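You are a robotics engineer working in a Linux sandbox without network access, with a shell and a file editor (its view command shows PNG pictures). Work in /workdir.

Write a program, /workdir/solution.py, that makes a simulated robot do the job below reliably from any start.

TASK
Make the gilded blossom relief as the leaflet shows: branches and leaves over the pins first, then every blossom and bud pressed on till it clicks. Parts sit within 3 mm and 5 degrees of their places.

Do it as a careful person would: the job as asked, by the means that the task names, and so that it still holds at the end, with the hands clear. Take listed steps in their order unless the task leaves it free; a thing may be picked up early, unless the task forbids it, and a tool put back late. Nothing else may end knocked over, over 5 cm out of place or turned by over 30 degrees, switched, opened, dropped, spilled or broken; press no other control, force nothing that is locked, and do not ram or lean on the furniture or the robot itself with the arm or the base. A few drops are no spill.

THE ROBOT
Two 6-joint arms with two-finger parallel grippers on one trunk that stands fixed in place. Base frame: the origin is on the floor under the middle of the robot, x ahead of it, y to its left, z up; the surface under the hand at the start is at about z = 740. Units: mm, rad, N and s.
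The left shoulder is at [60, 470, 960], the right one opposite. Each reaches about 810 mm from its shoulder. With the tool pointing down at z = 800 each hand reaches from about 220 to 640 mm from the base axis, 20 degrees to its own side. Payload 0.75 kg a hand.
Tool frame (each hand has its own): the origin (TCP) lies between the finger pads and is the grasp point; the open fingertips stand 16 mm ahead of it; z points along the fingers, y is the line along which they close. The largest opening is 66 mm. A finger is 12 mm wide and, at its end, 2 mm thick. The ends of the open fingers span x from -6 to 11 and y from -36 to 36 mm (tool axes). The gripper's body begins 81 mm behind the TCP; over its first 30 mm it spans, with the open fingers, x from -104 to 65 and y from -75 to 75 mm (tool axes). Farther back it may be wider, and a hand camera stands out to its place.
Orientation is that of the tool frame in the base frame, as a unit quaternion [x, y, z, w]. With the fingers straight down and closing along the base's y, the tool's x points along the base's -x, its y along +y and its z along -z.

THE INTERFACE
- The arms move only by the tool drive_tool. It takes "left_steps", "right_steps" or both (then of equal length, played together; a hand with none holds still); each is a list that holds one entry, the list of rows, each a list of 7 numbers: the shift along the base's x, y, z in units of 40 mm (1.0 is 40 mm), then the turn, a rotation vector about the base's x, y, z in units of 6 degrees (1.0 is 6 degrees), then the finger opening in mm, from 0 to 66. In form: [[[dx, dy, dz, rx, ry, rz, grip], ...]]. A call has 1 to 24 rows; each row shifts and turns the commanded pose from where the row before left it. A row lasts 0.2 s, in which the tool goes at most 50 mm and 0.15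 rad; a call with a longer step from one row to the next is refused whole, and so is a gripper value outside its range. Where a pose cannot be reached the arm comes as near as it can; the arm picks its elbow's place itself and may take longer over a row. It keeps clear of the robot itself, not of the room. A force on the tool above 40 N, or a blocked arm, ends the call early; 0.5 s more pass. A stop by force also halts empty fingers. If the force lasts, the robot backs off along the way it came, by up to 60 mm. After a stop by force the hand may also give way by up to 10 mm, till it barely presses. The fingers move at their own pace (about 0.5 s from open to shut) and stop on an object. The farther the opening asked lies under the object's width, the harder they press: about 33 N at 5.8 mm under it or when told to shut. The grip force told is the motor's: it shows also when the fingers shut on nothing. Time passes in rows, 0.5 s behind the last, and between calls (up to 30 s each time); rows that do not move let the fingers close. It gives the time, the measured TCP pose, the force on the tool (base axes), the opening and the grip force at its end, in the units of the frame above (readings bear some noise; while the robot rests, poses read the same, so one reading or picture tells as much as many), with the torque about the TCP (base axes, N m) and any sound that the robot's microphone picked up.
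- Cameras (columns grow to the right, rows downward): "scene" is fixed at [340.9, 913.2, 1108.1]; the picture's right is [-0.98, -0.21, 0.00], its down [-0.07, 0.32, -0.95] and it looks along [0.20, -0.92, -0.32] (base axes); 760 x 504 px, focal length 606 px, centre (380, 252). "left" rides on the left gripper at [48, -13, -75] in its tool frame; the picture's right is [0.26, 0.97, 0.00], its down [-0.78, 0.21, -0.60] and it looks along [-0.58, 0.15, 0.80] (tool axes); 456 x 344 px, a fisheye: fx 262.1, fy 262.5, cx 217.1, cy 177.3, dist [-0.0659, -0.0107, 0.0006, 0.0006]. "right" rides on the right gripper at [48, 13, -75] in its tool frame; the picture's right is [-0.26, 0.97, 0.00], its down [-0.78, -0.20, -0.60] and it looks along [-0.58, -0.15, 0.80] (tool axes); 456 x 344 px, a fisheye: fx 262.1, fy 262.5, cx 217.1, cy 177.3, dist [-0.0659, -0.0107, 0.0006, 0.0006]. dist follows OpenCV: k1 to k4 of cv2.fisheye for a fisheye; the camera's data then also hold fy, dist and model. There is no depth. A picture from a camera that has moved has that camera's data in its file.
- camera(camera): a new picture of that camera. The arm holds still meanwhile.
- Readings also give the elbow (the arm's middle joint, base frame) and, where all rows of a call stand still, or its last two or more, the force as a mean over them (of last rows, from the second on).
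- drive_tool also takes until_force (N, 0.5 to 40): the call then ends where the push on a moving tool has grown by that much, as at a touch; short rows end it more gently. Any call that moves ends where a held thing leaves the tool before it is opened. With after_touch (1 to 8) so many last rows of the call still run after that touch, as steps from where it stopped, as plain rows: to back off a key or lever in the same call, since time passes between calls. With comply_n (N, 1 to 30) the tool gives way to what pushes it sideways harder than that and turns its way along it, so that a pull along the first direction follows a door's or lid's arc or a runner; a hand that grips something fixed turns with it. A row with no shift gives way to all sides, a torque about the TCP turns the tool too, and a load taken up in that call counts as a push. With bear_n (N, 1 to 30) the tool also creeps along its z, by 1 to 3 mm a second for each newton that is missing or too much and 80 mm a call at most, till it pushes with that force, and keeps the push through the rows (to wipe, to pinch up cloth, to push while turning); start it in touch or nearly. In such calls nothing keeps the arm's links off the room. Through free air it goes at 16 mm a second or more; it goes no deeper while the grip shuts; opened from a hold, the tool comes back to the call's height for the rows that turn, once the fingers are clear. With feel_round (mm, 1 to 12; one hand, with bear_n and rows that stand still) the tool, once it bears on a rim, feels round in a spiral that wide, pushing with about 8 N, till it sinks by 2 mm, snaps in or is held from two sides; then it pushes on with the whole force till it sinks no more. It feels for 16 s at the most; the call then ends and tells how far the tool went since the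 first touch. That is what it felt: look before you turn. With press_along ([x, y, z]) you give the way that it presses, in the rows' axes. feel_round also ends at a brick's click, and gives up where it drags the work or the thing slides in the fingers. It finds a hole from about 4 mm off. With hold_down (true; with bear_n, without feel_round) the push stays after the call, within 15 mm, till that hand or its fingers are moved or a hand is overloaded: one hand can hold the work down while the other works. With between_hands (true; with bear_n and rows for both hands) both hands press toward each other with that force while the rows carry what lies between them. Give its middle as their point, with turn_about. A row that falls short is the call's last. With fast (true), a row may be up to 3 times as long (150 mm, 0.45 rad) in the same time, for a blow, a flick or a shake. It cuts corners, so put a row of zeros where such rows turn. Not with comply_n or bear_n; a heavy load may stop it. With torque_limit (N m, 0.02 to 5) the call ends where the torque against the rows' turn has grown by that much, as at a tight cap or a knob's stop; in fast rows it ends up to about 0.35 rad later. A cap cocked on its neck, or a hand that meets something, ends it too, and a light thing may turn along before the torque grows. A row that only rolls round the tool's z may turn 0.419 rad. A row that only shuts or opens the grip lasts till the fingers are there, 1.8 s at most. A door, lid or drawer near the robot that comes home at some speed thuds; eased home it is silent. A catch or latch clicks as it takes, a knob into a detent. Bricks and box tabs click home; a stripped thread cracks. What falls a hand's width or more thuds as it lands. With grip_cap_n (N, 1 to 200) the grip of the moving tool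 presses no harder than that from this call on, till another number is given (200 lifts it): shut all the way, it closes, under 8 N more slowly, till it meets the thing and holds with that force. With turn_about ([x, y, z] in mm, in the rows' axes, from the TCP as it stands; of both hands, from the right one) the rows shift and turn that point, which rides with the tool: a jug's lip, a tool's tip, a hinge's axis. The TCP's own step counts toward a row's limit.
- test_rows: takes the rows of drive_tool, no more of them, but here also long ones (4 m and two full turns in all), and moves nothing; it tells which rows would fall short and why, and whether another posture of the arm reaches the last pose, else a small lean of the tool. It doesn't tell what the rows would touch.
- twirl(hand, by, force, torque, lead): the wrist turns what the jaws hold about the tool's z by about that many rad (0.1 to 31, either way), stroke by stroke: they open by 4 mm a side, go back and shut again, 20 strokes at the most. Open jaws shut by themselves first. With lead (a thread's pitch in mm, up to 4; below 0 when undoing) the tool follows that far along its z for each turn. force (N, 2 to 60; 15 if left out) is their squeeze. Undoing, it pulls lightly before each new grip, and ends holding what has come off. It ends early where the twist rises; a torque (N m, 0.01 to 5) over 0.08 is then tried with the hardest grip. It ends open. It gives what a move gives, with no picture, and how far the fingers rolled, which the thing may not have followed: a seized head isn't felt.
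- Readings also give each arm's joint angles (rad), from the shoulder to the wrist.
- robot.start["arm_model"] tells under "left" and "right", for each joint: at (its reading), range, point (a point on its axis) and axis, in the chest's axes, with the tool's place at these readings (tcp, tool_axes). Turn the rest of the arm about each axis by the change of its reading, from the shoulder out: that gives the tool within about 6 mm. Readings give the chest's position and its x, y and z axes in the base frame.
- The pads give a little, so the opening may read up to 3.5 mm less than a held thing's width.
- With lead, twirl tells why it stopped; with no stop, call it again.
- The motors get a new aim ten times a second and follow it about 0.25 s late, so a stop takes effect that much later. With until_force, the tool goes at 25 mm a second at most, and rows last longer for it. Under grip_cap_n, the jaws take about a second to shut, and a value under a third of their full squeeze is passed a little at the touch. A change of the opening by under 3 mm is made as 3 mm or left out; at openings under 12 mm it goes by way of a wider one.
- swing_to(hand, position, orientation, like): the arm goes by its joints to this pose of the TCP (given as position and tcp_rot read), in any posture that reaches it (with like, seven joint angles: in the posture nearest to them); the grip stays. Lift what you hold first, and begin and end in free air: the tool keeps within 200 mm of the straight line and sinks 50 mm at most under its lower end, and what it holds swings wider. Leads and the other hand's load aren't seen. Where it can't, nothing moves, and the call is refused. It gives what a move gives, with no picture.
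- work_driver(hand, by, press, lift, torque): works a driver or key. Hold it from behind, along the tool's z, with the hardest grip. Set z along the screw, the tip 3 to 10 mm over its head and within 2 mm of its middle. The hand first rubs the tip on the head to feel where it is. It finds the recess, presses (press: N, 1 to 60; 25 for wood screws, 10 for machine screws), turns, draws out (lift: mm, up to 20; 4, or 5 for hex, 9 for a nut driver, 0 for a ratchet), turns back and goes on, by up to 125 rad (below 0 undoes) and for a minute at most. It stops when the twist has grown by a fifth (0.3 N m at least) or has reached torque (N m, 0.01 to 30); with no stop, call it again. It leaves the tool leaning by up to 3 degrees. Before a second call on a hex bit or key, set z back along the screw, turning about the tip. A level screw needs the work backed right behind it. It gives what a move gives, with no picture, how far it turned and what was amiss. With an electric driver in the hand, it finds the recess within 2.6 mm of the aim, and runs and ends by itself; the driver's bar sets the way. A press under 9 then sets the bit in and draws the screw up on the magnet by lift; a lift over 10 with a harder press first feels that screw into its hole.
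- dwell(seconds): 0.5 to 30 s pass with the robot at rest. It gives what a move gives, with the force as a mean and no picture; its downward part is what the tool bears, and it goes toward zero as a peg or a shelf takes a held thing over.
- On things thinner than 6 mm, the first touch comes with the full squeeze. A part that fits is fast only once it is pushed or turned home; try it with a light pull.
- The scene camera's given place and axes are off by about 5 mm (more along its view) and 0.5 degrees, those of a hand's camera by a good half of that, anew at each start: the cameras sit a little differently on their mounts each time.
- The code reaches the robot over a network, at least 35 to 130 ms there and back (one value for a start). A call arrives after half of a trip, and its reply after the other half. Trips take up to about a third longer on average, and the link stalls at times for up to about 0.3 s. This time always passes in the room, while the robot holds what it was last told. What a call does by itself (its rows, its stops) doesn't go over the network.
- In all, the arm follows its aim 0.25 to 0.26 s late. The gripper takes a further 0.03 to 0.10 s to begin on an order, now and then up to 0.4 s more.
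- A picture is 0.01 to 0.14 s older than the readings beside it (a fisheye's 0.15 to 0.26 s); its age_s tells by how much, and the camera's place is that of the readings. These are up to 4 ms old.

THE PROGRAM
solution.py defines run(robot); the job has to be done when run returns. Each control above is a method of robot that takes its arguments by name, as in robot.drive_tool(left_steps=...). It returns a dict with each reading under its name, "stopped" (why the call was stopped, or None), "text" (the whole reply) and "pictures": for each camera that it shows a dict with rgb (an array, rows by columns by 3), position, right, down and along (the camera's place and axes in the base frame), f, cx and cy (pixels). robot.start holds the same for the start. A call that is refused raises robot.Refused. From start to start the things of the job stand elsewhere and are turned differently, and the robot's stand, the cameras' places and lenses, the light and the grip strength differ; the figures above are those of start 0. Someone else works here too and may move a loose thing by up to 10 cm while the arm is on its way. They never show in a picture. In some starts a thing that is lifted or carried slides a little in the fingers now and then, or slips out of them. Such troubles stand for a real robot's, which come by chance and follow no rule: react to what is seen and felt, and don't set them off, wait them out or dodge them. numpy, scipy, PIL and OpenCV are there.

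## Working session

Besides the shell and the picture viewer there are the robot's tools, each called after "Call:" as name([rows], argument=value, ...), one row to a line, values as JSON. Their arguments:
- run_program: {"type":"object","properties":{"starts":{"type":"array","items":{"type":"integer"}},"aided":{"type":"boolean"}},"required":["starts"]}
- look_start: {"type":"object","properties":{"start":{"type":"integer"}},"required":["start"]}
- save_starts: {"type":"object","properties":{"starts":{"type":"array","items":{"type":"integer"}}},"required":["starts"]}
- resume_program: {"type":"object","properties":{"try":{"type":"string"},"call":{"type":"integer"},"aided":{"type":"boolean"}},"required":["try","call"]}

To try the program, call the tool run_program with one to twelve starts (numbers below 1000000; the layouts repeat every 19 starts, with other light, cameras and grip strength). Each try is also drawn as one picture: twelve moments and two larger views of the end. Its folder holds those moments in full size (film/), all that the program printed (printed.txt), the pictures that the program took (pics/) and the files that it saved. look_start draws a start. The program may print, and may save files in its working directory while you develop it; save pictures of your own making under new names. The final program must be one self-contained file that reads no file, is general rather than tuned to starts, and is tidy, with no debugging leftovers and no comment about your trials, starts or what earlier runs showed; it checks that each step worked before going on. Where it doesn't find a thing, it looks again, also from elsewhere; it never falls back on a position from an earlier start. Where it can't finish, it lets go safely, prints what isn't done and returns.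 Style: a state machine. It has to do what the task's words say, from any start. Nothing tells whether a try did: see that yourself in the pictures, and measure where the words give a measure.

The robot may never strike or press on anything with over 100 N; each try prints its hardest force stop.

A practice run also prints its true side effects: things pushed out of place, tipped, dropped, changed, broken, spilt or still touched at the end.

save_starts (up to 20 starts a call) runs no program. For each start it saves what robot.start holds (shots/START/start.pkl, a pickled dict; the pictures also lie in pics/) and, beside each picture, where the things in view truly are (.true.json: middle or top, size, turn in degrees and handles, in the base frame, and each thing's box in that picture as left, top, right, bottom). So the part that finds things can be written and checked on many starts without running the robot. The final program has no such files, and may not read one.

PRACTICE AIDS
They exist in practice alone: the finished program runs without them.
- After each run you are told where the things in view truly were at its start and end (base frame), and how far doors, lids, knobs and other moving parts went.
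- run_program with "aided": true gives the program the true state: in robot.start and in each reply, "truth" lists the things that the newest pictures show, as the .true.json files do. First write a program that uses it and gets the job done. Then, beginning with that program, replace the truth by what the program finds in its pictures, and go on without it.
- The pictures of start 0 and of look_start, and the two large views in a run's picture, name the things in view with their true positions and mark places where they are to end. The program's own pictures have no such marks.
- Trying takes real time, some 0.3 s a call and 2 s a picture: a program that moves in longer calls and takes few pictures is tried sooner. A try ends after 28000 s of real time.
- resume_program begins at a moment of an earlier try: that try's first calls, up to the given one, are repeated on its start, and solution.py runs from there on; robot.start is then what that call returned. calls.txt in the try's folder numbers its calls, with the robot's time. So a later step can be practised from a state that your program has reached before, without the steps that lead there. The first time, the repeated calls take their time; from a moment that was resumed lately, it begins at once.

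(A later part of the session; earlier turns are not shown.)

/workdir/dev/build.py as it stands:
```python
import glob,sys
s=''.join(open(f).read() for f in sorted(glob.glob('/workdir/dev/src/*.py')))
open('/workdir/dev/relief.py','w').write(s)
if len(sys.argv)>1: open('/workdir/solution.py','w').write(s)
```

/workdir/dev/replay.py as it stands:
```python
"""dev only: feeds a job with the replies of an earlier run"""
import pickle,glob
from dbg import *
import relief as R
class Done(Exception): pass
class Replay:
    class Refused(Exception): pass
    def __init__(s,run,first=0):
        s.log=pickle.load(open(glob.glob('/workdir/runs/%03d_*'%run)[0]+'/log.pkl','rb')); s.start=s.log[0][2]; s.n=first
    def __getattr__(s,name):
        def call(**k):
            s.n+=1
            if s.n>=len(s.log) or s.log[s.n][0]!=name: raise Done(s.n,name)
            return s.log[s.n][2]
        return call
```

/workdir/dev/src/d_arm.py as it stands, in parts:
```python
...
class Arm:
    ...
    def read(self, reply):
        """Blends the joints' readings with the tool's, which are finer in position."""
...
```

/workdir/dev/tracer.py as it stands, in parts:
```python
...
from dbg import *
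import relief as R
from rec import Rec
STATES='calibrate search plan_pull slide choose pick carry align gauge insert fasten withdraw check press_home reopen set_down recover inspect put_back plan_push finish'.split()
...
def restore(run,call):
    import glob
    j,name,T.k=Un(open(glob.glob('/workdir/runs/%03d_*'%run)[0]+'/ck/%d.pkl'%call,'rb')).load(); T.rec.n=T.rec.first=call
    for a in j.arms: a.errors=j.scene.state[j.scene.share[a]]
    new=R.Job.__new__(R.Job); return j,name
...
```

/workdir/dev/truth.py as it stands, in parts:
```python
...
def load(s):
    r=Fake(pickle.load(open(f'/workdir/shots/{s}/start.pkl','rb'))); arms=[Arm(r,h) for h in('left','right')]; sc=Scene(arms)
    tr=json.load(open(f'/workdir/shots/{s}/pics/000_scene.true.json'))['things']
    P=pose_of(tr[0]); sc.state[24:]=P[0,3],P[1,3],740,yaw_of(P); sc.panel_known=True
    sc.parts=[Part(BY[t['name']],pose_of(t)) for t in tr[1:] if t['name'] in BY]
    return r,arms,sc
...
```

View /workdir/dev/a.png

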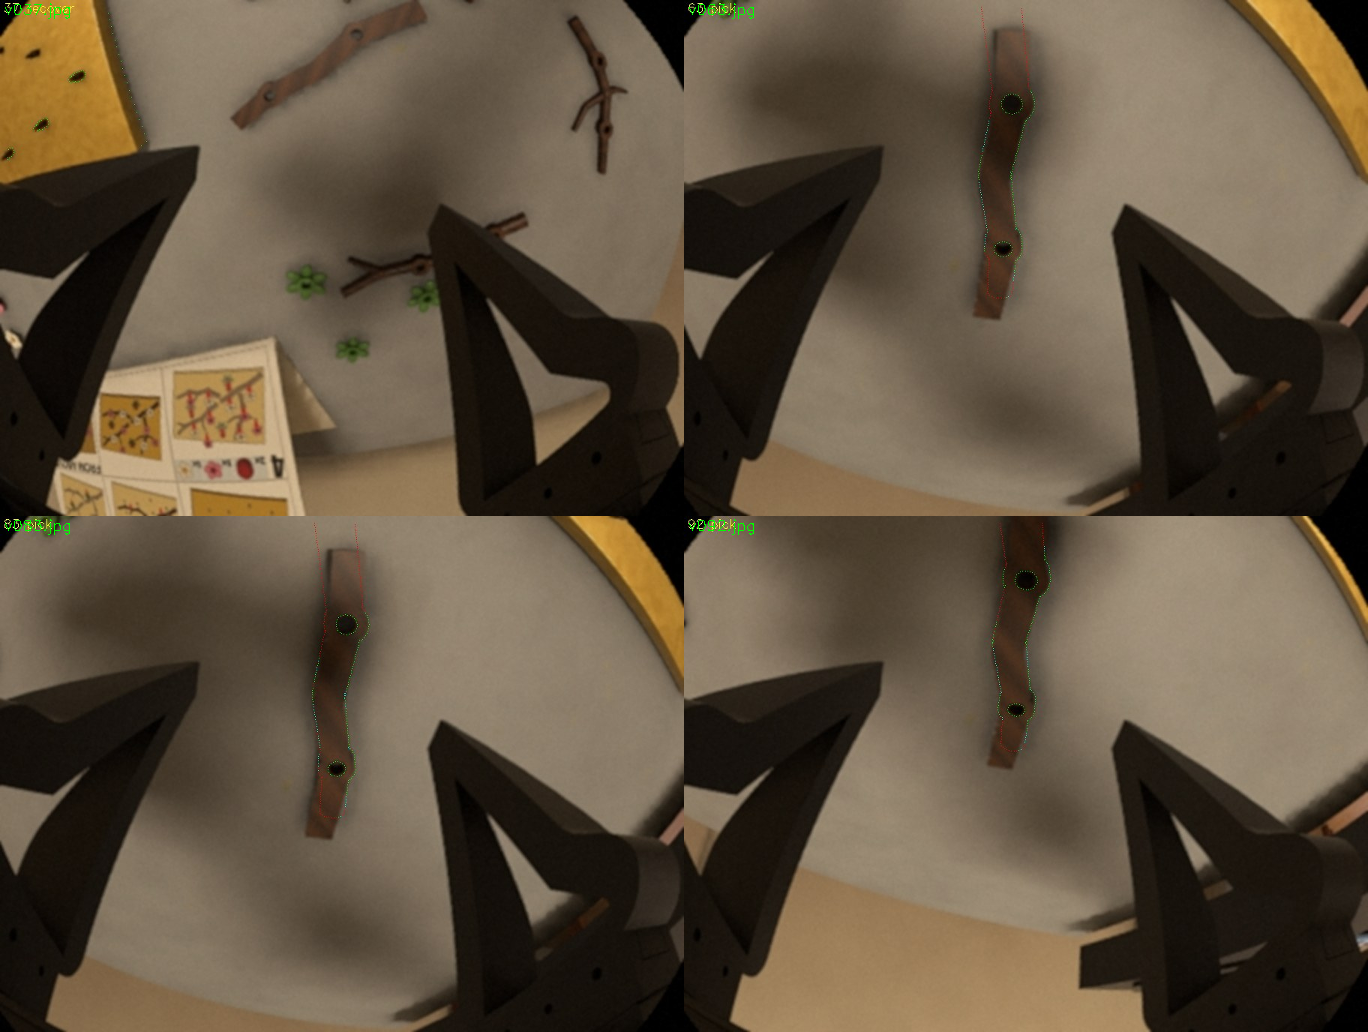

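```bash
cd /workdir; ls runs/022_start8 | grep -v '^v' ; ls runs/022_start8/pics | wc -l; ls runs/022_start8/pics | head -8; du -sh runs/022_start8/*/ runs/022_start8/log.pkl; python3 -c "
import pickle
L=pickle.load(open('runs/022_start3/log.pkl','rb'))
print(L[1][0],L[1][2].keys(), L[1][2]['pictures'].keys())
for i in (192,193,194): print(L[i][0],L[i][1],L[i][2]['text'])
"; grep -n "^19[0-5]" runs/022_start3/calls.txt | cut -c1-300
```

```text
calls.txt
ck
film
film.png
fits.pkl
log.pkl
pics
printed.txt
solution.py
trace.txt
370
000_left.json
000_left.png
000_right.json
000_right.png
000_scene.json
000_scene.png
004_left.json
004_left.png
1.8M	runs/022_start8/ck/
2.6M	runs/022_start8/film/
39M	runs/022_start8/pics/
89M	runs/022_start8/log.pkl
drive_tool dict_keys(['stopped', 'text', 'clock', 'left_position', 'left_tcp_rot', 'left_wrist_force', 'left_ft_torque', 'left_width', 'left_grip_force', 'left_joint angles', 'left_elbow', 'right_position', 'right_tcp_rot', 'right_wrist_force', 'right_ft_torque', 'right_width', 'right_grip_force', 'right_joint angles', 'right_elbow', "right joints allow a turn about the tool's z of", 'chest position', 'chest axes', 'truth', 'pictures']) dict_keys([])
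drive_tool {'left_steps': [[[0.0, 0.0, 0.0, 0.0, 0.0, 0.0, 0.0]]]} clock: 253.4
left_position: [480.9, 253.0, 757.0]
left_tcp_rot: [0.526, 0.85, 0.02, -0.016]
left_wrist_force: [1.0, -0.3, 3.1]
left_mean force: [1.28, -0.85, 1.78]
left_ft_torque: [-0.05, 0.01, 0.04]
left_width: 12.3
left_grip_force: 32.9
left_joint angles: [0.494, 0.733, 0.0, 1.51, -0.052, 0.93, -0.581]
left_elbow: [275.9, 353.9, 1142.9]
right_position: [307.3, -544.8, 963.3]
right_tcp_rot: [0.222, 0.974, 0.042, 0.022]
right_wrist_force: [3.3, -0.4, -0.7]
right_mean force: [3.13, -1.19, -0.78]
right_ft_torque: [-0.07, -0.1, 0.0]
right_width: 65.8
right_grip_force: 0.0
right_joint angles: [-0.363, -0.297, 0.0, 2.215, 0.098, 1.192, 0.051]
right_elbow: [30.8, -459.0, 1263.9]
left joints allow a turn about the tool's z of: [2.443, -3.491]
chest position: [0.1, 0.1, 959.8]
chest axes: [[1.0, 0.0, 0.0], [0.0, 1.0, 0.0], [0.0, 0.0, 1.0]]
drive_tool {'left_steps': [[[0.0457757834992016, -0.030746601582228906, 1.0120833994170284, -0.051177409516317406, -0.11188870208736311, 0.014304343323399851, 0.0], [0.0457757834992016, -0.030746601582228906, 1.0120833994170284, -0.051177409516317406, -0.11188870208736311, 0.014304343323399851, 0.0], [0.0, 0.0, 0.0, 0.0, 0.0, 0.0, 0.0]]]} clock: 255.2
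left_position: [478.9, 254.5, 822.6]
left_tcp_rot: [0.52, 0.853, 0.022, -0.021]
left_wrist_force: [-0.4, -0.4, 0.6]
left_ft_torque: [0.0, -0.12, -0.02]
left_width: 0.0
left_grip_force: 25.9
left_joint angles: [0.494, 0.606, 0.0, 1.492, -0.052, 1.086, -0.576]
left_elbow: [253.1, 366.0, 1173.0]
right_position: [307.1, -544.8, 963.2]
right_tcp_rot: [0.222, 0.974, 0.042, 0.022]
right_wrist_force: [1.5, -0.7, 0.5]
right_ft_torque: [0.05, 0.1, 0.01]
right_width: 65.8
right_grip_force: 0.1
right_joint angles: [-0.363, -0.297, 0.0, 2.215, 0.098, 1.194, 0.051]
right_elbow: [30.8, -459.0, 1263.9]
left joints allow a turn about the tool's z of: [2.443, -3.491]
chest position: [0.1, 0.1, 959.8]
chest axes: [[1.0, 0.0, 0.0], [0.0, 1.0, 0.0], [0.0, 0.0, 1.0]]
stopped in row 3 (left hand): the held thing left the tool; the commanded pose is now the measured one
drive_tool {'left_steps': [[[0.13334923079335964, -0.055838737153513306, 0.8377628617731204, -0.1753377074703271, -0.375825471348265, 0.9937208938330935, 66.0], [-0.02125764828691672, 0.022512211011313354, 0.39875152843983414, -0.01582598740821683, -0.041996962402206336, 0.9641789196638336, 66.0], [-0.021045209004758193, 0.021994876412084353, 0.398897502017158, -0.016633844659847866, -0.04191284394661332, 0.9649029638463215, 66.0], [-0.020841212417933262, 0.021473339291505057, 0.39905346069254505, -0.017488860599169057, -0.04176054367966461, 0.9656107129228831, 66.0], [-0.020647792107997987, 0.020950484618307997, 0.3992181194624379, -0.01838678151902144, -0.04153448415746223, 0.9663024238530161, 66.0], [-0.020467180116001772, 0.020428689675431856, 0.3993905451862105, -0.019323846736838284, -0.041229086064800906, 0.9669795467370529, 66.0], [0.0, 0.0, 0.0, 0.0, 0.0, 0.0, 66.0]]]} clock: 257.3
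left_position: [479.6, 256.6, 924.1]
left_tcp_rot: [0.242, 0.97, 0.033, -0.008]
left_wrist_force: [0.6, 0.4, -3.7]
left_ft_torque: [-0.09, -0.19, -0.01]
left_width: 65.8
left_grip_force: 0.1
left_joint angles: [0.496, 0.464, 0.0, 1.372, -0.061, 1.34, 0.019]
left_elbow: [224.9, 380.8, 1202.0]
right_position: [307.1, -544.7, 963.2]
right_tcp_rot: [0.222, 0.974, 0.042, 0.022]
right_wrist_force: [1.3, -1.0, -0.6]
right_ft_torque: [0.03, 0.11, -0.02]
right_width: 65.8
right_grip_force: 0.1
right_joint angles: [-0.363, -0.297, 0.0, 2.217, 0.098, 1.192, 0.051]
right_elbow: [30.8, -459.0, 1263.9]
left joints allow a turn about the tool's z of: [2.967, -2.967]
chest position: [0.1, 0.1, 959.8]
chest axes: [[1.0, 0.0, 0.0], [0.0, 1.0, 0.0], [0.0, 0.0, 1.0]]
190:190 251.3 s drive_tool
191:191 252.3 s drive_tool
192:192 253.4 s drive_tool
193:193 255.2 s drive_tool
194:194 257.3 s drive_tool
195:195 257.4 s camera
```

```bash
cd /workdir/dev; grep -m3 camera ../runs/022_start8/calls.txt; cat > rec.py <<'E'
"""dev only: wraps the robot, records everything"""
import pickle,time,glob,cv2,numpy as np
def folder(run):
    return '/workdir/runs/'+run if isinstance(run,str) else glob.glob('/workdir/runs/%03d_*'%run)[0]
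class Lazy(dict):
    def __missing__(s,k):
        if k!='rgb': raise KeyError(k)
        return cv2.imread(s['file'])[...,::-1].copy()
def load(run):
    log=pickle.load(open(folder(run)+'/log.pkl','rb'))
    for n,(name,k,r) in enumerate(log):
        for cam,p in r.get('pictures',{}).items():
            if 'rgb' not in p:
                f=glob.glob(folder(run)+'/pics/%03d_%s.png'%(p.get('n',n),cam)); r['pictures'][cam]=Lazy(p,file=f[0] if f else None)
    return log
class Rec:
    def __init__(s,robot,say=print):
        s.say=say; s.first=0
        s.robot=robot; s.start=robot.start; s.Refused=robot.Refused; s.log=[('start',None,robot.start)]; s.last=robot.start; s.n=0; s.truth=robot.start.get('truth')
    def __getattr__(s,name):
        f=getattr(s.robot,name)
        def call(**k):
            r=f(**k); s.n+=1; s.truth=r.get('truth') or s.truth
            s.log.append((name,k,dict(r,truth=r.get('truth') if name=='camera' else None,pictures={c:{a:b for a,b in p.items() if a!='rgb'} for c,p in r.get('pictures',{}).items()})))
            if 'clock' in r: s.last=r
            extra=[l for l in r['text'].split('\n') if not l.startswith(('stops so far','stopped in','clock','left_','right_','chest','left joints','right joints'))]
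            if name!='camera' and (extra or r['stopped']): s.say('   #%d'%s.n,name,r['stopped'],extra)
            return r
        return call
    def save(s): pickle.dump([s.log[0]]*s.first+s.log,open('log.pkl','wb'))
E
python3 - <<'E'
from ed import *
import re
s=open('/workdir/dev/tracer.py').read()
s=s.replace("glob.glob('/workdir/runs/%03d_*'%run)[0]","folder(run)").replace("from rec import Rec","from rec import Rec,folder")
open('/workdir/dev/tracer.py','w').write(s)
s=open('/workdir/dev/replay.py').read()
s=s.replace("pickle.load(open(glob.glob('/workdir/runs/%03d_*'%run)[0]+'/log.pkl','rb'))","load(run)").replace("import relief as R","import relief as R\nfrom rec import load,folder")
open('/workdir/dev/replay.py','w').write(s)
E
cat ed.py; python3 build.py; cat ../solution.py
```

```text
3 5.3 s camera
6 9.1 s camera
9 13.5 s camera
def sub(f,a,b):
    f='/workdir/dev/src/'+f; s=open(f).read(); assert s.count(a)==1,(f,a,s.count(a)); open(f,'w').write(s.replace(a,b))
def between(f,a,b,new):
    """replace from marker a up to (not including) marker b"""
    f='/workdir/dev/src/'+f; s=open(f).read(); assert s.count(a)==1,(f,a,s.count(a)); i=s.index(a); j=s.index(b,i+1) if b else len(s); open(f,'w').write(s[:i]+new+s[j:])
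import sys; sys.path.insert(0,'/workdir/dev')
from tracer import run
```

```bash
cd /workdir; ls runs/022_start8/pics | sed -n 7,14p; sed -i "s/p.get('n',n)/n+1/" dev/rec.py
```

```text
004_left.json
004_left.png
007_left.json
007_left.png
011_left.json
011_left.png
014_left.json
014_left.png
```

Call:
run_program(starts=[0,1,2,4,5,6,7,9,10,11,12,13], aided=true)

```text
start 0: the program ran to its end; ended at 1385 s after 1233 calls; force stops 0; side effects: none; picture: runs/023_start0/film.png
truly, at the start (base frame, mm): gilded panel middle [536.0, -75.0, 758.0], turned -91.0 degrees; thick branch middle [387.0, 198.0, 744.0], turned -126.0 degrees; long branch middle [606.0, 191.0, 744.0], turned -132.0 degrees; forked branch middle [356.0, 370.0, 744.0], turned -98.0 degrees; bent branch middle [528.0, 211.0, 744.0], turned -83.0 degrees; leaf rosette middle [620.0, 125.0, 744.0], turned -111.0 degrees; leaf rosette middle [696.0, 197.0, 744.0], turned -66.0 degrees; leaf rosette middle [710.0, 306.0, 744.0], turned 0.0 degrees; white blossom middle [366.0, -298.0, 747.0], turned -85.0 degrees; white blossom middle [505.0, -373.0, 747.0], turned -57.0 degrees; white blossom middle [579.0, -425.0, 747.0], turned -44.0 degrees; white blossom middle [502.0, -548.0, 747.0], turned -11.0 degrees; white blossom middle [736.0, -284.0, 747.0], turned 12.0 degrees; pink blossom middle [442.0, -322.0, 747.0], turned 53.0 degrees; pink blossom middle [395.0, -411.0, 747.0], turned 94.0 degrees; pink blossom middle [614.0, -294.0, 747.0], turned 122.0 degrees
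truly, at the end (base frame, mm): gilded panel middle [532.0, -75.0, 758.0], turned -89.0 degrees; thick branch middle [470.0, 5.0, 764.0], turned -89.0 degrees; long branch middle [571.0, -137.0, 764.0], turned -89.0 degrees; forked branch middle [555.0, 4.0, 764.0], turned -89.0 degrees; bent branch middle [491.0, -136.0, 764.0], turned -89.0 degrees; leaf rosette middle [591.0, -53.0, 764.0], turned -149.0 degrees; leaf rosette middle [533.0, -159.0, 764.0], turned -149.0 degrees; leaf rosette middle [444.0, -37.0, 764.0], turned -88.0 degrees; white blossom middle [477.0, -101.0, 776.0], turned -17.0 degrees; white blossom middle [496.0, -30.0, 776.0], turned 56.0 degrees; white blossom middle [460.0, 29.0, 776.0], turned 55.0 degrees; white blossom middle [583.0, -148.0, 776.0], turned 56.0 degrees; white blossom middle [585.0, 2.0, 776.0], turned 55.0 degrees; pink blossom middle [540.0, -94.0, 776.0], turned 126.0 degrees; pink blossom middle [483.0, -166.0, 776.0], turned -161.0 degrees; pink blossom middle [565.0, 51.0, 776.0], turned -162.0 degrees
The relief is made.
calls 1233 views 185 clock 1384.8 cpu 70 wall 1476

start 1: the program ran to its end; ended at 1519 s after 1413 calls; force stops 0; side effects: none; picture: runs/023_start1/film.png
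truly, at the start (base frame, mm): gilded panel middle [514.0, 31.0, 758.0], turned -76.0 degrees; thick branch middle [413.0, 307.0, 744.0], turned -114.0 degrees; long branch middle [594.0, 317.0, 744.0], turned -124.0 degrees; forked branch middle [472.0, 494.0, 744.0], turned -48.0 degrees; bent branch middle [517.0, 322.0, 744.0], turned -93.0 degrees; leaf rosette middle [701.0, 186.0, 744.0], turned -89.0 degrees; leaf rosette middle [639.0, 240.0, 744.0], turned -98.0 degrees; leaf rosette middle [715.0, 268.0, 744.0], turned -63.0 degrees; white blossom middle [396.0, -201.0, 747.0], turned -76.0 degrees; white blossom middle [519.0, -263.0, 747.0], turned -46.0 degrees; white blossom middle [456.0, -198.0, 747.0], turned -67.0 degrees; white blossom middle [326.0, -405.0, 747.0], turned 39.0 degrees; white blossom middle [682.0, -204.0, 747.0], turned 34.0 degrees; pink blossom middle [460.0, -307.0, 747.0], turned 60.0 degrees; pink blossom middle [530.0, -355.0, 747.0], turned 98.0 degrees; pink blossom middle [575.0, -174.0, 747.0], turned 114.0 degrees
truly, at the end (base frame, mm): gilded panel middle [502.0, 12.0, 758.0], turned -86.0 degrees; thick branch middle [436.0, 88.0, 764.0], turned -86.0 degrees; long branch middle [544.0, -49.0, 764.0], turned -86.0 degrees; forked branch middle [522.0, 91.0, 764.0], turned -86.0 degrees; bent branch middle [464.0, -52.0, 764.0], turned -86.0 degrees; leaf rosette middle [507.0, -73.0, 764.0], turned -146.0 degrees; leaf rosette middle [560.0, 36.0, 764.0], turned -146.0 degrees; leaf rosette middle [412.0, 45.0, 764.0], turned 94.0 degrees; white blossom middle [464.0, 54.0, 776.0], turned -86.0 degrees; white blossom middle [425.0, 111.0, 776.0], turned -15.0 degrees; white blossom middle [449.0, -17.0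, 776.0], turned -14.0 degrees; white blossom middle [557.0, -60.0, 776.0], turned 129.0 degrees; white blossom middle [552.0, 90.0, 776.0], turned 58.0 degrees; pink blossom middle [511.0, -8.0, 776.0], turned 130.0 degrees; pink blossom middle [589.0, -12.0, 776.0], turned -158.0 degrees; pink blossom middle [529.0, 139.0, 776.0], turned 130.0 degrees
The relief is made.
calls 1413 views 201 clock 1518.6 cpu 60 wall 1569

start 2: the program ran to its end; ended at 762 s after 581 calls; force stops 0; side effects: none; picture: runs/023_start2/film.png
truly, at the start (base frame, mm): gilded panel middle [550.0, 16.0, 758.0], turned -92.0 degrees; thick branch middle [382.0, 278.0, 744.0], turned -149.0 degrees; long branch middle [622.0, 291.0, 744.0], turned -122.0 degrees; forked branch middle [441.0, 474.0, 744.0], turned -101.0 degrees; bent branch middle [510.0, 308.0, 744.0], turned -85.0 degrees; leaf rosette middle [696.0, 214.0, 744.0], turned -89.0 degrees; leaf rosette middle [686.0, 289.0, 744.0], turned -63.0 degrees; leaf rosette middle [680.0, 388.0, 744.0], turned -32.0 degrees; white blossom middle [355.0, -162.0, 747.0], turned -67.0 degrees; white blossom middle [447.0, -190.0, 747.0], turned -29.0 degrees; white blossom middle [502.0, -255.0, 747.0], turned -4.0 degrees; white blossom middle [428.0, -422.0, 747.0], turned -25.0 degrees; white blossom middle [642.0, -221.0, 747.0], turned 20.0 degrees; pink blossom middle [440.0, -249.0, 747.0], turned 65.0 degrees; pink blossom middle [564.0, -309.0, 747.0], turned 107.0 degrees; pink blossom middle [576.0, -219.0, 747.0], turned 109.0 degrees
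truly, at the end (base frame, mm): gilded panel middle [547.0, 12.0, 758.0], turned -93.0 degrees; thick branch middle [491.0, 96.0, 764.0], turned -93.0 degrees; long branch middle [581.0, -53.0, 764.0], turned -94.0 degrees; forked branch middle [576.0, 88.0, 764.0], turned -93.0 degrees; bent branch middle [502.0, 307.0, 759.0], turned -78.0 degrees; leaf rosette middle [696.0, 214.0, 744.0], turned -89.0 degrees; leaf rosette middle [686.0, 289.0, 744.0], turned -63.0 degrees; leaf rosette middle [680.0, 388.0, 744.0], turned -32.0 degrees; white blossom middle [484.0, -325.0, 747.0], turned -95.0 degrees; white blossom middle [508.0, -476.0, 747.0], turned -64.0 degrees; white blossom middle [502.0, -255.0, 747.0], turned -4.0 degrees; white blossom middle [428.0, -422.0, 747.0], turned -25.0 degrees; white blossom middle [642.0, -221.0, 747.0], turned 20.0 degrees; pink blossom middle [440.0, -249.0, 747.0], turned 65.0 degrees; pink blossom middle [564.0, -309.0, 747.0], turned 107.0 degrees; pink blossom middle [576.0, -219.0, 747.0], turned 109.0 degrees
Not done, as too many tries in a row went wrong: bent branch at (58, -52), leaf rosette at (-20, 60), leaf rosette at (85, 0), leaf rosette at (-40, -87), bud at (-20, 60), bud at (85, 0), bud at (-40, -87), pink blossom at (-125, 36), pink blossom at (-88, -5), pink blossom at (20, 8), pink blossom at (30, 85), pink blossom at (90, -50), white blossom at (-105, -70), white blossom at (-75, 55), white blossom at (-45, -35), white blossom at (25, -55), white blossom at (75, 50).
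calls 581 views 134 clock 761.9 cpu 41 wall 628

start 4: the program ran to its end; ended at 1412 s after 1281 calls; force stops 0; side effects: none; picture: runs/023_start4/film.png
truly, at the start (base frame, mm): gilded panel middle [496.0, 16.0, 758.0], turned -96.0 degrees; thick branch middle [407.0, 276.0, 744.0], turned -118.0 degrees; long branch middle [623.0, 295.0, 744.0], turned -136.0 degrees; forked branch middle [408.0, 445.0, 744.0], turned -94.0 degrees; bent branch middle [582.0, 341.0, 744.0], turned -101.0 degrees; leaf rosette middle [660.0, 167.0, 744.0], turned -67.0 degrees; leaf rosette middle [675.0, 239.0, 744.0], turned -73.0 degrees; leaf rosette middle [709.0, 382.0, 744.0], turned -25.0 degrees; white blossom middle [449.0, -183.0, 747.0], turned -91.0 degrees; white blossom middle [512.0, -266.0, 747.0], turned -64.0 degrees; white blossom middle [656.0, -364.0, 747.0], turned -33.0 degrees; white blossom middle [329.0, -276.0, 747.0], turned 10.0 degrees; white blossom middle [574.0, -262.0, 747.0], turned 33.0 degrees; pink blossom middle [449.0, -246.0, 747.0], turned 36.0 degrees; pink blossom middle [562.0, -341.0, 747.0], turned 79.0 degrees; pink blossom middle [647.0, -185.0, 747.0], turned 128.0 degrees
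truly, at the end (base frame, mm): gilded panel middle [342.0, -36.0, 758.0], turned -91.0 degrees; thick branch middle [284.0, 47.0, 764.0], turned -91.0 degrees; long branch middle [380.0, -100.0, 764.0], turned -91.0 degrees; forked branch middle [370.0, 41.0, 764.0], turned -91.0 degrees; bent branch middle [299.0, -95.0, 764.0], turned -91.0 degrees; leaf rosette middle [341.0, -120.0, 764.0], turned -150.0 degrees; leaf rosette middle [403.0, -17.0, 764.0], turned -151.0 degrees; leaf rosette middle [256.0, 6.0, 764.0], turned -151.0 degrees; white blossom middle [391.0, -112.0, 776.0], turned -20.0 degrees; white blossom middle [308.0, 10.0, 776.0], turned 54.0 degrees; white blossom middle [399.0, 38.0, 776.0], turned -20.0 degrees; white blossom middle [287.0, -60.0, 776.0], turned 53.0 degrees; white blossom middle [274.0, 71.0, 776.0], turned 126.0 degrees; pink blossom middle [290.0, -125.0, 776.0], turned 125.0 degrees; pink blossom middle [339.0, 52.0, 776.0], turned 125.0 degrees; pink blossom middle [381.0, 88.0, 776.0], turned -164.0 degrees
The relief is made.
calls 1281 views 186 clock 1412.0 cpu 57 wall 1472

start 5: the program ran to its end; ended at 1503 s after 1368 calls; force stops 0; side effects: none; picture: runs/023_start5/film.png
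truly, at the start (base frame, mm): gilded panel middle [496.0, 37.0, 758.0], turned -83.0 degrees; thick branch middle [438.0, 298.0, 744.0], turned -114.0 degrees; long branch middle [595.0, 317.0, 744.0], turned -124.0 degrees; forked branch middle [489.0, 496.0, 744.0], turned -77.0 degrees; bent branch middle [527.0, 316.0, 744.0], turned -98.0 degrees; leaf rosette middle [669.0, 215.0, 744.0], turned -109.0 degrees; leaf rosette middle [664.0, 294.0, 744.0], turned -79.0 degrees; leaf rosette middle [724.0, 319.0, 744.0], turned -68.0 degrees; white blossom middle [319.0, -79.0, 747.0], turned -103.0 degrees; white blossom middle [511.0, -262.0, 747.0], turned -49.0 degrees; white blossom middle [711.0, -226.0, 747.0], turned -56.0 degrees; white blossom middle [320.0, -296.0, 747.0], turned -24.0 degrees; white blossom middle [649.0, -183.0, 747.0], turned 34.0 degrees; pink blossom middle [416.0, -191.0, 747.0], turned 72.0 degrees; pink blossom middle [515.0, -375.0, 747.0], turned 117.0 degrees; pink blossom middle [569.0, -198.0, 747.0], turned 123.0 degrees
truly, at the end (base frame, mm): gilded panel middle [485.0, 13.0, 758.0], turned -90.0 degrees; thick branch middle [424.0, 94.0, 764.0], turned -90.0 degrees; long branch middle [524.0, -50.0, 764.0], turned -90.0 degrees; forked branch middle [510.0, 91.0, 764.0], turned -90.0 degrees; bent branch middle [443.0, -47.0, 764.0], turned -90.0 degrees; leaf rosette middle [397.0, 53.0, 764.0], turned 150.0 degrees; leaf rosette middle [545.0, 33.0, 764.0], turned -150.0 degrees; leaf rosette middle [485.0, -72.0, 764.0], turned 90.0 degrees; white blossom middle [430.0, -12.0, 776.0], turned -90.0 degrees; white blossom middle [450.0, 58.0, 776.0], turned 54.0 degrees; white blossom middle [540.0, 89.0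, 776.0], turned 54.0 degrees; white blossom middle [536.0, -61.0, 776.0], turned -17.0 degrees; white blossom middle [415.0, 118.0, 776.0], turned 128.0 degrees; pink blossom middle [493.0, -7.0, 776.0], turned -162.0 degrees; pink blossom middle [480.0, 101.0, 776.0], turned 125.0 degrees; pink blossom middle [521.0, 138.0, 776.0], turned -162.0 degrees
The relief is made.
calls 1368 views 197 clock 1503.0 cpu 65 wall 1615

start 6: the program ran to its end; ended at 1630 s after 1537 calls; force stops 0; side effects: none; picture: runs/023_start6/film.png
truly, at the start (base frame, mm): gilded panel middle [524.0, 9.0, 758.0], turned -92.0 degrees; thick branch middle [341.0, 263.0, 744.0], turned -97.0 degrees; long branch middle [600.0, 310.0, 744.0], turned -143.0 degrees; forked branch middle [516.0, 468.0, 744.0], turned -90.0 degrees; bent branch middle [533.0, 282.0, 744.0], turned -84.0 degrees; leaf rosette middle [663.0, 229.0, 744.0], turned -99.0 degrees; leaf rosette middle [690.0, 295.0, 744.0], turned -65.0 degrees; leaf rosette middle [671.0, 430.0, 744.0], turned -62.0 degrees; white blossom middle [419.0, -208.0, 747.0], turned -72.0 degrees; white blossom middle [514.0, -257.0, 747.0], turned -47.0 degrees; white blossom middle [641.0, -273.0, 747.0], turned -23.0 degrees; white blossom middle [521.0, -455.0, 747.0], turned 18.0 degrees; white blossom middle [689.0, -196.0, 747.0], turned 41.0 degrees; pink blossom middle [434.0, -289.0, 747.0], turned 40.0 degrees; pink blossom middle [444.0, -358.0, 747.0], turned 94.0 degrees; pink blossom middle [570.0, -195.0, 747.0], turned 144.0 degrees
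truly, at the end (base frame, mm): gilded panel middle [515.0, 7.0, 758.0], turned -95.0 degrees; thick branch middle [462.0, 93.0, 764.0], turned -95.0 degrees; long branch middle [547.0, -59.0, 764.0], turned -95.0 degrees; forked branch middle [547.0, 82.0, 764.0], turned -95.0 degrees; bent branch middle [467.0, -49.0, 764.0], turned -95.0 degrees; leaf rosette middle [576.0, 22.0, 764.0], turned -155.0 degrees; leaf rosette middle [507.0, -77.0, 764.0], turned -155.0 degrees; leaf rosette middle [431.0, 55.0, 764.0], turned 145.0 degrees; white blossom middle [558.0, -72.0, 776.0], turned -23.0 degrees; white blossom middle [458.0, -13.0, 776.0], turned -23.0 degrees; white blossom middle [455.0, 118.0, 776.0], turned 50.0 degrees; white blossom middle [484.0, 55.0, 776.0], turned 122.0 degrees; white blossom middle [576.0, 77.0, 776.0], turned 122.0 degrees; pink blossom middle [518.0, 96.0, 776.0], turned 121.0 degrees; pink blossom middle [521.0, -13.0, 776.0], turned -168.0 degrees; pink blossom middle [562.0, 129.0, 776.0], turned 122.0 degrees
The relief is made.
calls 1537 views 213 clock 1630.3 cpu 71 wall 1877

start 7: the program ran to its end; ended at 1517 s after 1336 calls; force stops 0; side effects: none; picture: runs/023_start7/film.png
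truly, at the start (base frame, mm): gilded panel middle [495.0, 49.0, 758.0], turned -89.0 degrees; thick branch middle [436.0, 299.0, 744.0], turned -121.0 degrees; long branch middle [595.0, 317.0, 744.0], turned -124.0 degrees; forked branch middle [385.0, 481.0, 744.0], turned -89.0 degrees; bent branch middle [524.0, 327.0, 744.0], turned -112.0 degrees; leaf rosette middle [677.0, 100.0, 744.0], turned -59.0 degrees; leaf rosette middle [662.0, 250.0, 744.0], turned -88.0 degrees; leaf rosette middle [695.0, 389.0, 744.0], turned -69.0 degrees; white blossom middle [409.0, -205.0, 747.0], turned -92.0 degrees; white blossom middle [519.0, -253.0, 747.0], turned -42.0 degrees; white blossom middle [703.0, -312.0, 747.0], turned -50.0 degrees; white blossom middle [430.0, -340.0, 747.0], turned 8.0 degrees; white blossom middle [650.0, -221.0, 747.0], turned 48.0 degrees; pink blossom middle [369.0, -262.0, 747.0], turned 100.0 degrees; pink blossom middle [488.0, -348.0, 747.0], turned 107.0 degrees; pink blossom middle [510.0, -141.0, 747.0], turned 132.0 degrees
truly, at the end (base frame, mm): gilded panel middle [350.0, -39.0, 758.0], turned -92.0 degrees; thick branch middle [293.0, 45.0, 764.0], turned -92.0 degrees; long branch middle [386.0, -103.0, 764.0], turned -92.0 degrees; forked branch middle [379.0, 38.0, 764.0], turned -93.0 degrees; bent branch middle [306.0, -98.0, 764.0], turned -92.0 degrees; leaf rosette middle [347.0, -124.0, 764.0], turned -152.0 degrees; leaf rosette middle [265.0, 5.0, 764.0], turned 148.0 degrees; leaf rosette middle [411.0, -21.0, 764.0], turned -93.0 degrees; white blossom middle [317.0, 7.0, 776.0], turned -20.0 degrees; white blossom middle [397.0, -116.0, 776.0], turned 51.0 degrees; white blossom middle [408.0,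 34.0, 776.0], turned -22.0 degrees; white blossom middle [294.0, -62.0, 776.0], turned 52.0 degrees; white blossom middle [284.0, 69.0, 776.0], turned 125.0 degrees; pink blossom middle [296.0, -127.0, 776.0], turned -164.0 degrees; pink blossom middle [434.0, -72.0, 776.0], turned 124.0 degrees; pink blossom middle [357.0, -59.0, 776.0], turned -20.0 degrees
The relief is made.
calls 1336 views 194 clock 1516.5 cpu 65 wall 1625

start 9: the program ran to its end; ended at 1625 s after 1522 calls; force stops 0; side effects: none; picture: runs/023_start9/film.png
truly, at the start (base frame, mm): gilded panel middle [494.0, 41.0, 758.0], turned -95.0 degrees; thick branch middle [314.0, 287.0, 744.0], turned -86.0 degrees; long branch middle [641.0, 328.0, 744.0], turned -108.0 degrees; forked branch middle [444.0, 441.0, 744.0], turned -90.0 degrees; bent branch middle [478.0, 300.0, 744.0], turned -103.0 degrees; leaf rosette middle [678.0, 176.0, 744.0], turned -80.0 degrees; leaf rosette middle [696.0, 241.0, 744.0], turned -37.0 degrees; leaf rosette middle [728.0, 326.0, 744.0], turned -71.0 degrees; white blossom middle [325.0, -106.0, 747.0], turned -75.0 degrees; white blossom middle [425.0, -167.0, 747.0], turned -39.0 degrees; white blossom middle [629.0, -312.0, 747.0], turned -54.0 degrees; white blossom middle [466.0, -403.0, 747.0], turned 6.0 degrees; white blossom middle [655.0, -150.0, 747.0], turned 25.0 degrees; pink blossom middle [459.0, -293.0, 747.0], turned 103.0 degrees; pink blossom middle [551.0, -256.0, 747.0], turned 94.0 degrees; pink blossom middle [575.0, -172.0, 747.0], turned 127.0 degrees
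truly, at the end (base frame, mm): gilded panel middle [486.0, 16.0, 758.0], turned -88.0 degrees; thick branch middle [422.0, 95.0, 764.0], turned -88.0 degrees; long branch middle [527.0, -45.0, 764.0], turned -88.0 degrees; forked branch middle [509.0, 95.0, 764.0], turned -88.0 degrees; bent branch middle [446.0, -46.0, 764.0], turned -88.0 degrees; leaf rosette middle [489.0, -69.0, 764.0], turned 92.0 degrees; leaf rosette middle [397.0, 53.0, 764.0], turned -28.0 degrees; leaf rosette middle [545.0, 38.0, 764.0], turned -29.0 degrees; white blossom middle [450.0, 60.0, 776.0], turned -16.0 degrees; white blossom middle [432.0, -11.0, 776.0], turned -16.0 degrees; white blossom middle [412.0, 119.0, 776.0], turned 57.0 degrees; white blossom middle [539.0, -57.0, 776.0], turned 128.0 degrees; white blossom middle [538.0, 94.0, 776.0], turned 128.0 degrees; pink blossom middle [495.0, -3.0, 776.0], turned -160.0 degrees; pink blossom middle [478.0, 104.0, 776.0], turned 127.0 degrees; pink blossom middle [517.0, 143.0, 776.0], turned -161.0 degrees
Not done, as too many tries in a row went wrong: bud at (85, 0).
calls 1522 views 237 clock 1624.9 cpu 75 wall 1657

start 10: the program ran to its end; ended at 1374 s after 1311 calls; force stops 0; side effects: none; picture: runs/023_start10/film.png
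truly, at the start (base frame, mm): gilded panel middle [506.0, 25.0, 758.0], turned -103.0 degrees; thick branch middle [322.0, 291.0, 744.0], turned -107.0 degrees; long branch middle [621.0, 318.0, 744.0], turned -140.0 degrees; forked branch middle [579.0, 472.0, 744.0], turned -72.0 degrees; bent branch middle [559.0, 303.0, 744.0], turned -110.0 degrees; leaf rosette middle [712.0, 207.0, 744.0], turned -106.0 degrees; leaf rosette middle [734.0, 280.0, 744.0], turned -56.0 degrees; leaf rosette middle [776.0, 375.0, 744.0], turned -4.0 degrees; white blossom middle [406.0, -192.0, 747.0], turned -88.0 degrees; white blossom middle [517.0, -263.0, 747.0], turned -56.0 degrees; white blossom middle [574.0, -339.0, 747.0], turned -47.0 degrees; white blossom middle [429.0, -422.0, 747.0], turned 0.0 degrees; white blossom middle [662.0, -243.0, 747.0], turned 24.0 degrees; pink blossom middle [456.0, -268.0, 747.0], turned 89.0 degrees; pink blossom middle [635.0, -351.0, 747.0], turned 118.0 degrees; pink blossom middle [587.0, -192.0, 747.0], turned 110.0 degrees
truly, at the end (base frame, mm): gilded panel middle [510.0, 5.0, 758.0], turned -94.0 degrees; thick branch middle [456.0, 90.0, 764.0], turned -94.0 degrees; long branch middle [544.0, -60.0, 764.0], turned -94.0 degrees; forked branch middle [541.0, 81.0, 764.0], turned -94.0 degrees; bent branch middle [464.0, -52.0, 764.0], turned -94.0 degrees; leaf rosette middle [571.0, 20.0, 764.0], turned -35.0 degrees; leaf rosette middle [426.0, 51.0, 764.0], turned 25.0 degrees; leaf rosette middle [503.0, -80.0, 764.0], turned -95.0 degrees; white blossom middle [479.0, 52.0, 776.0], turned -22.0 degrees; white blossom middle [555.0, -74.0, 776.0], turned -22.0 degrees; white blossom middle [448.0, 115.0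, 776.0], turned 50.0 degrees; white blossom middle [454.0, -16.0, 776.0], turned 49.0 degrees; white blossom middle [571.0, 76.0, 776.0], turned 50.0 degrees; pink blossom middle [517.0, -16.0, 776.0], turned -166.0 degrees; pink blossom middle [555.0, 127.0, 776.0], turned -167.0 degrees; pink blossom middle [512.0, 93.0, 776.0], turned 122.0 degrees
The relief is made.
calls 1311 views 195 clock 1374.3 cpu 59 wall 1463

start 11: the program ran to its end; ended at 427 s after 364 calls; force stops 14, the hardest at 58 N; side effects: none; picture: runs/023_start11/film.png
truly, at the start (base frame, mm): gilded panel middle [559.0, 9.0, 758.0], turned -88.0 degrees; thick branch middle [307.0, 187.0, 744.0], turned -99.0 degrees; long branch middle [615.0, 318.0, 744.0], turned -145.0 degrees; forked branch middle [599.0, 494.0, 744.0], turned -103.0 degrees; bent branch middle [434.0, 259.0, 744.0], turned -71.0 degrees; leaf rosette middle [707.0, 215.0, 744.0], turned -93.0 degrees; leaf rosette middle [554.0, 377.0, 744.0], turned -36.0 degrees; leaf rosette middle [702.0, 360.0, 744.0], turned -31.0 degrees; white blossom middle [404.0, -82.0, 747.0], turned -103.0 degrees; white blossom middle [396.0, -199.0, 747.0], turned -35.0 degrees; white blossom middle [663.0, -314.0, 747.0], turned -9.0 degrees; white blossom middle [511.0, -434.0, 747.0], turned 29.0 degrees; white blossom middle [649.0, -190.0, 747.0], turned 19.0 degrees; pink blossom middle [312.0, -182.0, 747.0], turned 54.0 degrees; pink blossom middle [493.0, -350.0, 747.0], turned 107.0 degrees; pink blossom middle [583.0, -190.0, 747.0], turned 113.0 degrees
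truly, at the end (base frame, mm): gilded panel middle [559.0, 9.0, 758.0], turned -88.0 degrees; thick branch middle [494.0, 356.0, 744.0], turned -116.0 degrees; long branch middle [615.0, 318.0, 744.0], turned -145.0 degrees; forked branch middle [599.0, 494.0, 744.0], turned -103.0 degrees; bent branch middle [434.0, 259.0, 744.0], turned -71.0 degrees; leaf rosette middle [707.0, 215.0, 744.0], turned -93.0 degrees; leaf rosette middle [554.0, 377.0, 744.0], turned -36.0 degrees; leaf rosette middle [702.0, 360.0, 744.0], turned -31.0 degrees; white blossom middle [393.0, -252.0, 747.0], turned -118.0 degrees; white blossom middle [470.0, -276.0, 747.0], turned -47.0 degrees; white blossom middle [663.0, -314.0, 747.0], turned -9.0 degrees; white blossom middle [511.0, -434.0, 747.0], turned 29.0 degrees; white blossom middle [649.0, -190.0, 747.0], turned 19.0 degrees; pink blossom middle [323.0, -190.0, 747.0], turned 54.0 degrees; pink blossom middle [493.0, -350.0, 747.0], turned 107.0 degrees; pink blossom middle [569.0, -403.0, 747.0], turned 20.0 degrees
Not done, as too many tries in a row went wrong: thick branch at (-75, -52), long branch at (48, 29), forked branch at (-82, 25), bent branch at (58, -52), leaf rosette at (-20, 60), leaf rosette at (85, 0), leaf rosette at (-40, -87), bud at (-20, 60), bud at (85, 0), bud at (-40, -87), pink blossom at (-125, 36), pink blossom at (-88, -5), pink blossom at (20, 8), pink blossom at (30, 85), pink blossom at (90, -50), white blossom at (-105, -70), white blossom at (-75, 55), white blossom at (-45, -35), white blossom at (25, -55), white blossom at (75, 50).
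calls 364 views 70 clock 426.6 cpu 26 wall 334

start 12: the program ran to its end; ended at 1182 s after 1127 calls; force stops 1, the hardest at 40 N; side effects: none; picture: runs/023_start12/film.png
truly, at the start (base frame, mm): gilded panel middle [542.0, 21.0, 758.0], turned -92.0 degrees; thick branch middle [396.0, 304.0, 744.0], turned -130.0 degrees; long branch middle [631.0, 309.0, 744.0], turned -115.0 degrees; forked branch middle [594.0, 466.0, 744.0], turned -81.0 degrees; bent branch middle [512.0, 306.0, 744.0], turned -91.0 degrees; leaf rosette middle [699.0, 138.0, 744.0], turned -87.0 degrees; leaf rosette middle [760.0, 298.0, 744.0], turned -42.0 degrees; leaf rosette middle [750.0, 387.0, 744.0], turned -57.0 degrees; white blossom middle [449.0, -211.0, 747.0], turned -91.0 degrees; white blossom middle [388.0, -171.0, 747.0], turned -83.0 degrees; white blossom middle [587.0, -338.0, 747.0], turned -32.0 degrees; white blossom middle [515.0, -382.0, 747.0], turned 5.0 degrees; white blossom middle [642.0, -225.0, 747.0], turned 36.0 degrees; pink blossom middle [444.0, -314.0, 747.0], turned 40.0 degrees; pink blossom middle [461.0, -371.0, 747.0], turned 102.0 degrees; pink blossom middle [571.0, -182.0, 747.0], turned 96.0 degrees
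truly, at the end (base frame, mm): gilded panel middle [541.0, 14.0, 758.0], turned -95.0 degrees; thick branch middle [487.0, 99.0, 764.0], turned -94.0 degrees; long branch middle [574.0, -52.0, 764.0], turned -95.0 degrees; forked branch middle [572.0, 89.0, 764.0], turned -95.0 degrees; bent branch middle [494.0, -43.0, 764.0], turned -95.0 degrees; leaf rosette middle [601.0, 29.0, 764.0], turned 146.0 degrees; leaf rosette middle [533.0, -71.0, 764.0], turned -155.0 degrees; leaf rosette middle [457.0, 60.0, 764.0], turned 146.0 degrees; white blossom middle [585.0, -65.0, 776.0], turned -22.0 degrees; white blossom middle [510.0, 61.0, 776.0], turned -22.0 degrees; white blossom middle [479.0, 124.0, 776.0], turned 49.0 degrees; white blossom middle [484.0, -7.0, 776.0], turned 49.0 degrees; white blossom middle [601.0, 84.0, 776.0], turned 123.0 degrees; pink blossom middle [467.0, -297.0, 747.0], turned -33.0 degrees; pink blossom middle [490.0, -374.0, 747.0], turned 30.0 degrees; pink blossom middle [512.0, -449.0, 747.0], turned 70.0 degrees
Not done, as too many tries in a row went wrong: bud at (-20, 60), bud at (85, 0), bud at (-40, -87), pink blossom at (-125, 36), pink blossom at (-88, -5), pink blossom at (20, 8), pink blossom at (30, 85), pink blossom at (90, -50).
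calls 1127 views 161 clock 1182.0 cpu 47 wall 1225

start 13: the program ran to its end; ended at 1414 s after 1255 calls; force stops 0; side effects: none; picture: runs/023_start13/film.png
truly, at the start (base frame, mm): gilded panel middle [532.0, 11.0, 758.0], turned -87.0 degrees; thick branch middle [301.0, 255.0, 744.0], turned -133.0 degrees; long branch middle [633.0, 343.0, 744.0], turned -97.0 degrees; forked branch middle [355.0, 453.0, 744.0], turned -73.0 degrees; bent branch middle [494.0, 343.0, 744.0], turned -106.0 degrees; leaf rosette middle [690.0, 172.0, 744.0], turned -71.0 degrees; leaf rosette middle [711.0, 256.0, 744.0], turned -77.0 degrees; leaf rosette middle [582.0, 250.0, 744.0], turned -13.0 degrees; white blossom middle [313.0, -88.0, 747.0], turned -113.0 degrees; white blossom middle [515.0, -270.0, 747.0], turned -64.0 degrees; white blossom middle [663.0, -266.0, 747.0], turned 9.0 degrees; white blossom middle [368.0, -383.0, 747.0], turned -3.0 degrees; white blossom middle [666.0, -208.0, 747.0], turned 71.0 degrees; pink blossom middle [394.0, -231.0, 747.0], turned 59.0 degrees; pink blossom middle [571.0, -336.0, 747.0], turned 89.0 degrees; pink blossom middle [456.0, -201.0, 747.0], turned 95.0 degrees
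truly, at the end (base frame, mm): gilded panel middle [531.0, 9.0, 758.0], turned -89.0 degrees; thick branch middle [469.0, 89.0, 764.0], turned -89.0 degrees; long branch middle [570.0, -53.0, 764.0], turned -89.0 degrees; forked branch middle [555.0, 87.0, 764.0], turned -89.0 degrees; bent branch middle [489.0, -52.0, 764.0], turned -89.0 degrees; leaf rosette middle [532.0, -76.0, 764.0], turned -149.0 degrees; leaf rosette middle [443.0, 47.0, 764.0], turned 31.0 degrees; leaf rosette middle [590.0, 30.0, 764.0], turned -30.0 degrees; white blossom middle [495.0, 53.0, 776.0], turned -88.0 degrees; white blossom middle [582.0, -65.0, 776.0], turned -17.0 degrees; white blossom middle [459.0, 113.0, 776.0], turned 129.0 degrees; white blossom middle [477.0, -17.0, 776.0], turned 54.0 degrees; white blossom middle [585.0, 85.0, 776.0], turned 126.0 degrees; pink blossom middle [482.0, -82.0, 776.0], turned 126.0 degrees; pink blossom middle [525.0, 97.0, 776.0], turned -89.0 degrees; pink blossom middle [539.0, -11.0, 776.0], turned -161.0 degrees
The relief is made.
calls 1255 views 196 clock 1413.8 cpu 75 wall 1512
```

```bash
cd /workdir; cat > dev/sm.py <<'E'
import sys,glob,re,collections
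for d in sorted(glob.glob('/workdir/runs/%s*'%sys.argv[1]),key=lambda d:(d[:18],int(d.split('start')[1]))):
    L=open(d+'/trace.txt').read().split('\n'); c=collections.Counter(); kind=None; ev=[]
    for l in L:
        w=l.split(' ')
        if l[:1].isupper():
            c[w[0]]+=1
            if w[0]=='PICK': kind=w[5][:2]
            if w[0] not in 'CALIBRATE PLAN_PULL CHOOSE PICK CARRY ALIGN INSERT FASTEN CHECK GAUGE SLIDE INSPECT PUT_BACK PLAN_PUSH FINISH SET_DOWN'.split(): ev.append('%s:%s%s'%(w[0][:4].lower(),kind,w[1] if w[0]!='WITHDRAW' else ''))
        if 'refit False' in l: ev.append('refit-'+kind)
        if 'settle failed' in l: ev.append('settle')
        if 'held' in l and '*' in l: c['slid']+=1
        if ' check ' in l and 'False' in l: c['badcheck']+=1
    out=[]
    for e in ev:
        if out and out[-1][0]==e: out[-1][1]+=1
        else: out.append([e,1])
    print(d.split('/')[-1],'picks',c['PICK'],'down',c['SET_DOWN'],'slides',c['SLIDE'],'slid',c['slid'],'badcheck',c['badcheck'],' '.join(e+('*%d'%n if n>1 else '') for e,n in out)[:600])
E
python3 dev/sm.py 023
```

```text
023_start0 picks 27 down 4 slides 5 slid 4 badcheck 9 refit-lo refit-fo refit-be with:pi*7 with:bu
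023_start1 picks 28 down 7 slides 6 slid 11 badcheck 8 sear:None#51 refit-le with:pi*7 with:bu
023_start2 picks 7 down 3 slides 5 slid 0 badcheck 0 reco:be#287 sear:be#293 sear:be#369 sear:be#446
023_start4 picks 25 down 5 slides 4 slid 18 badcheck 8 sear:None#50 with:wh with:pi*5 with:bu*2
023_start5 picks 27 down 7 slides 4 slid 6 badcheck 11 with:wh*6 with:pi*7 settle with:bu
023_start6 picks 25 down 5 slides 5 slid 12 badcheck 8 sear:None#50 with:wh*5 settle with:pi*11 with:bu*3 pres:bu#1457
023_start7 picks 26 down 6 slides 4 slid 14 badcheck 8 sear:None#51 with:wh*2 with:pi*6 with:bu*2
023_start9 picks 36 down 12 slides 4 slid 23 badcheck 1 sear:None#51 refit-le reco:le#469 with:wh*3 with:pi*4 with:bu refit-bu with:bu refit-bu*4
023_start10 picks 26 down 6 slides 5 slid 12 badcheck 10 sear:None#51 with:lo refit-le with:wh with:pi*6
023_start11 picks 18 down 5 slides 0 slid 3 badcheck 0 sear:None#50 settle*11
023_start12 picks 20 down 8 slides 6 slid 7 badcheck 3 sear:None#50 with:pi*11
023_start13 picks 27 down 6 slides 5 slid 9 badcheck 9 sear:None#50 refit-le with:pi*4
```

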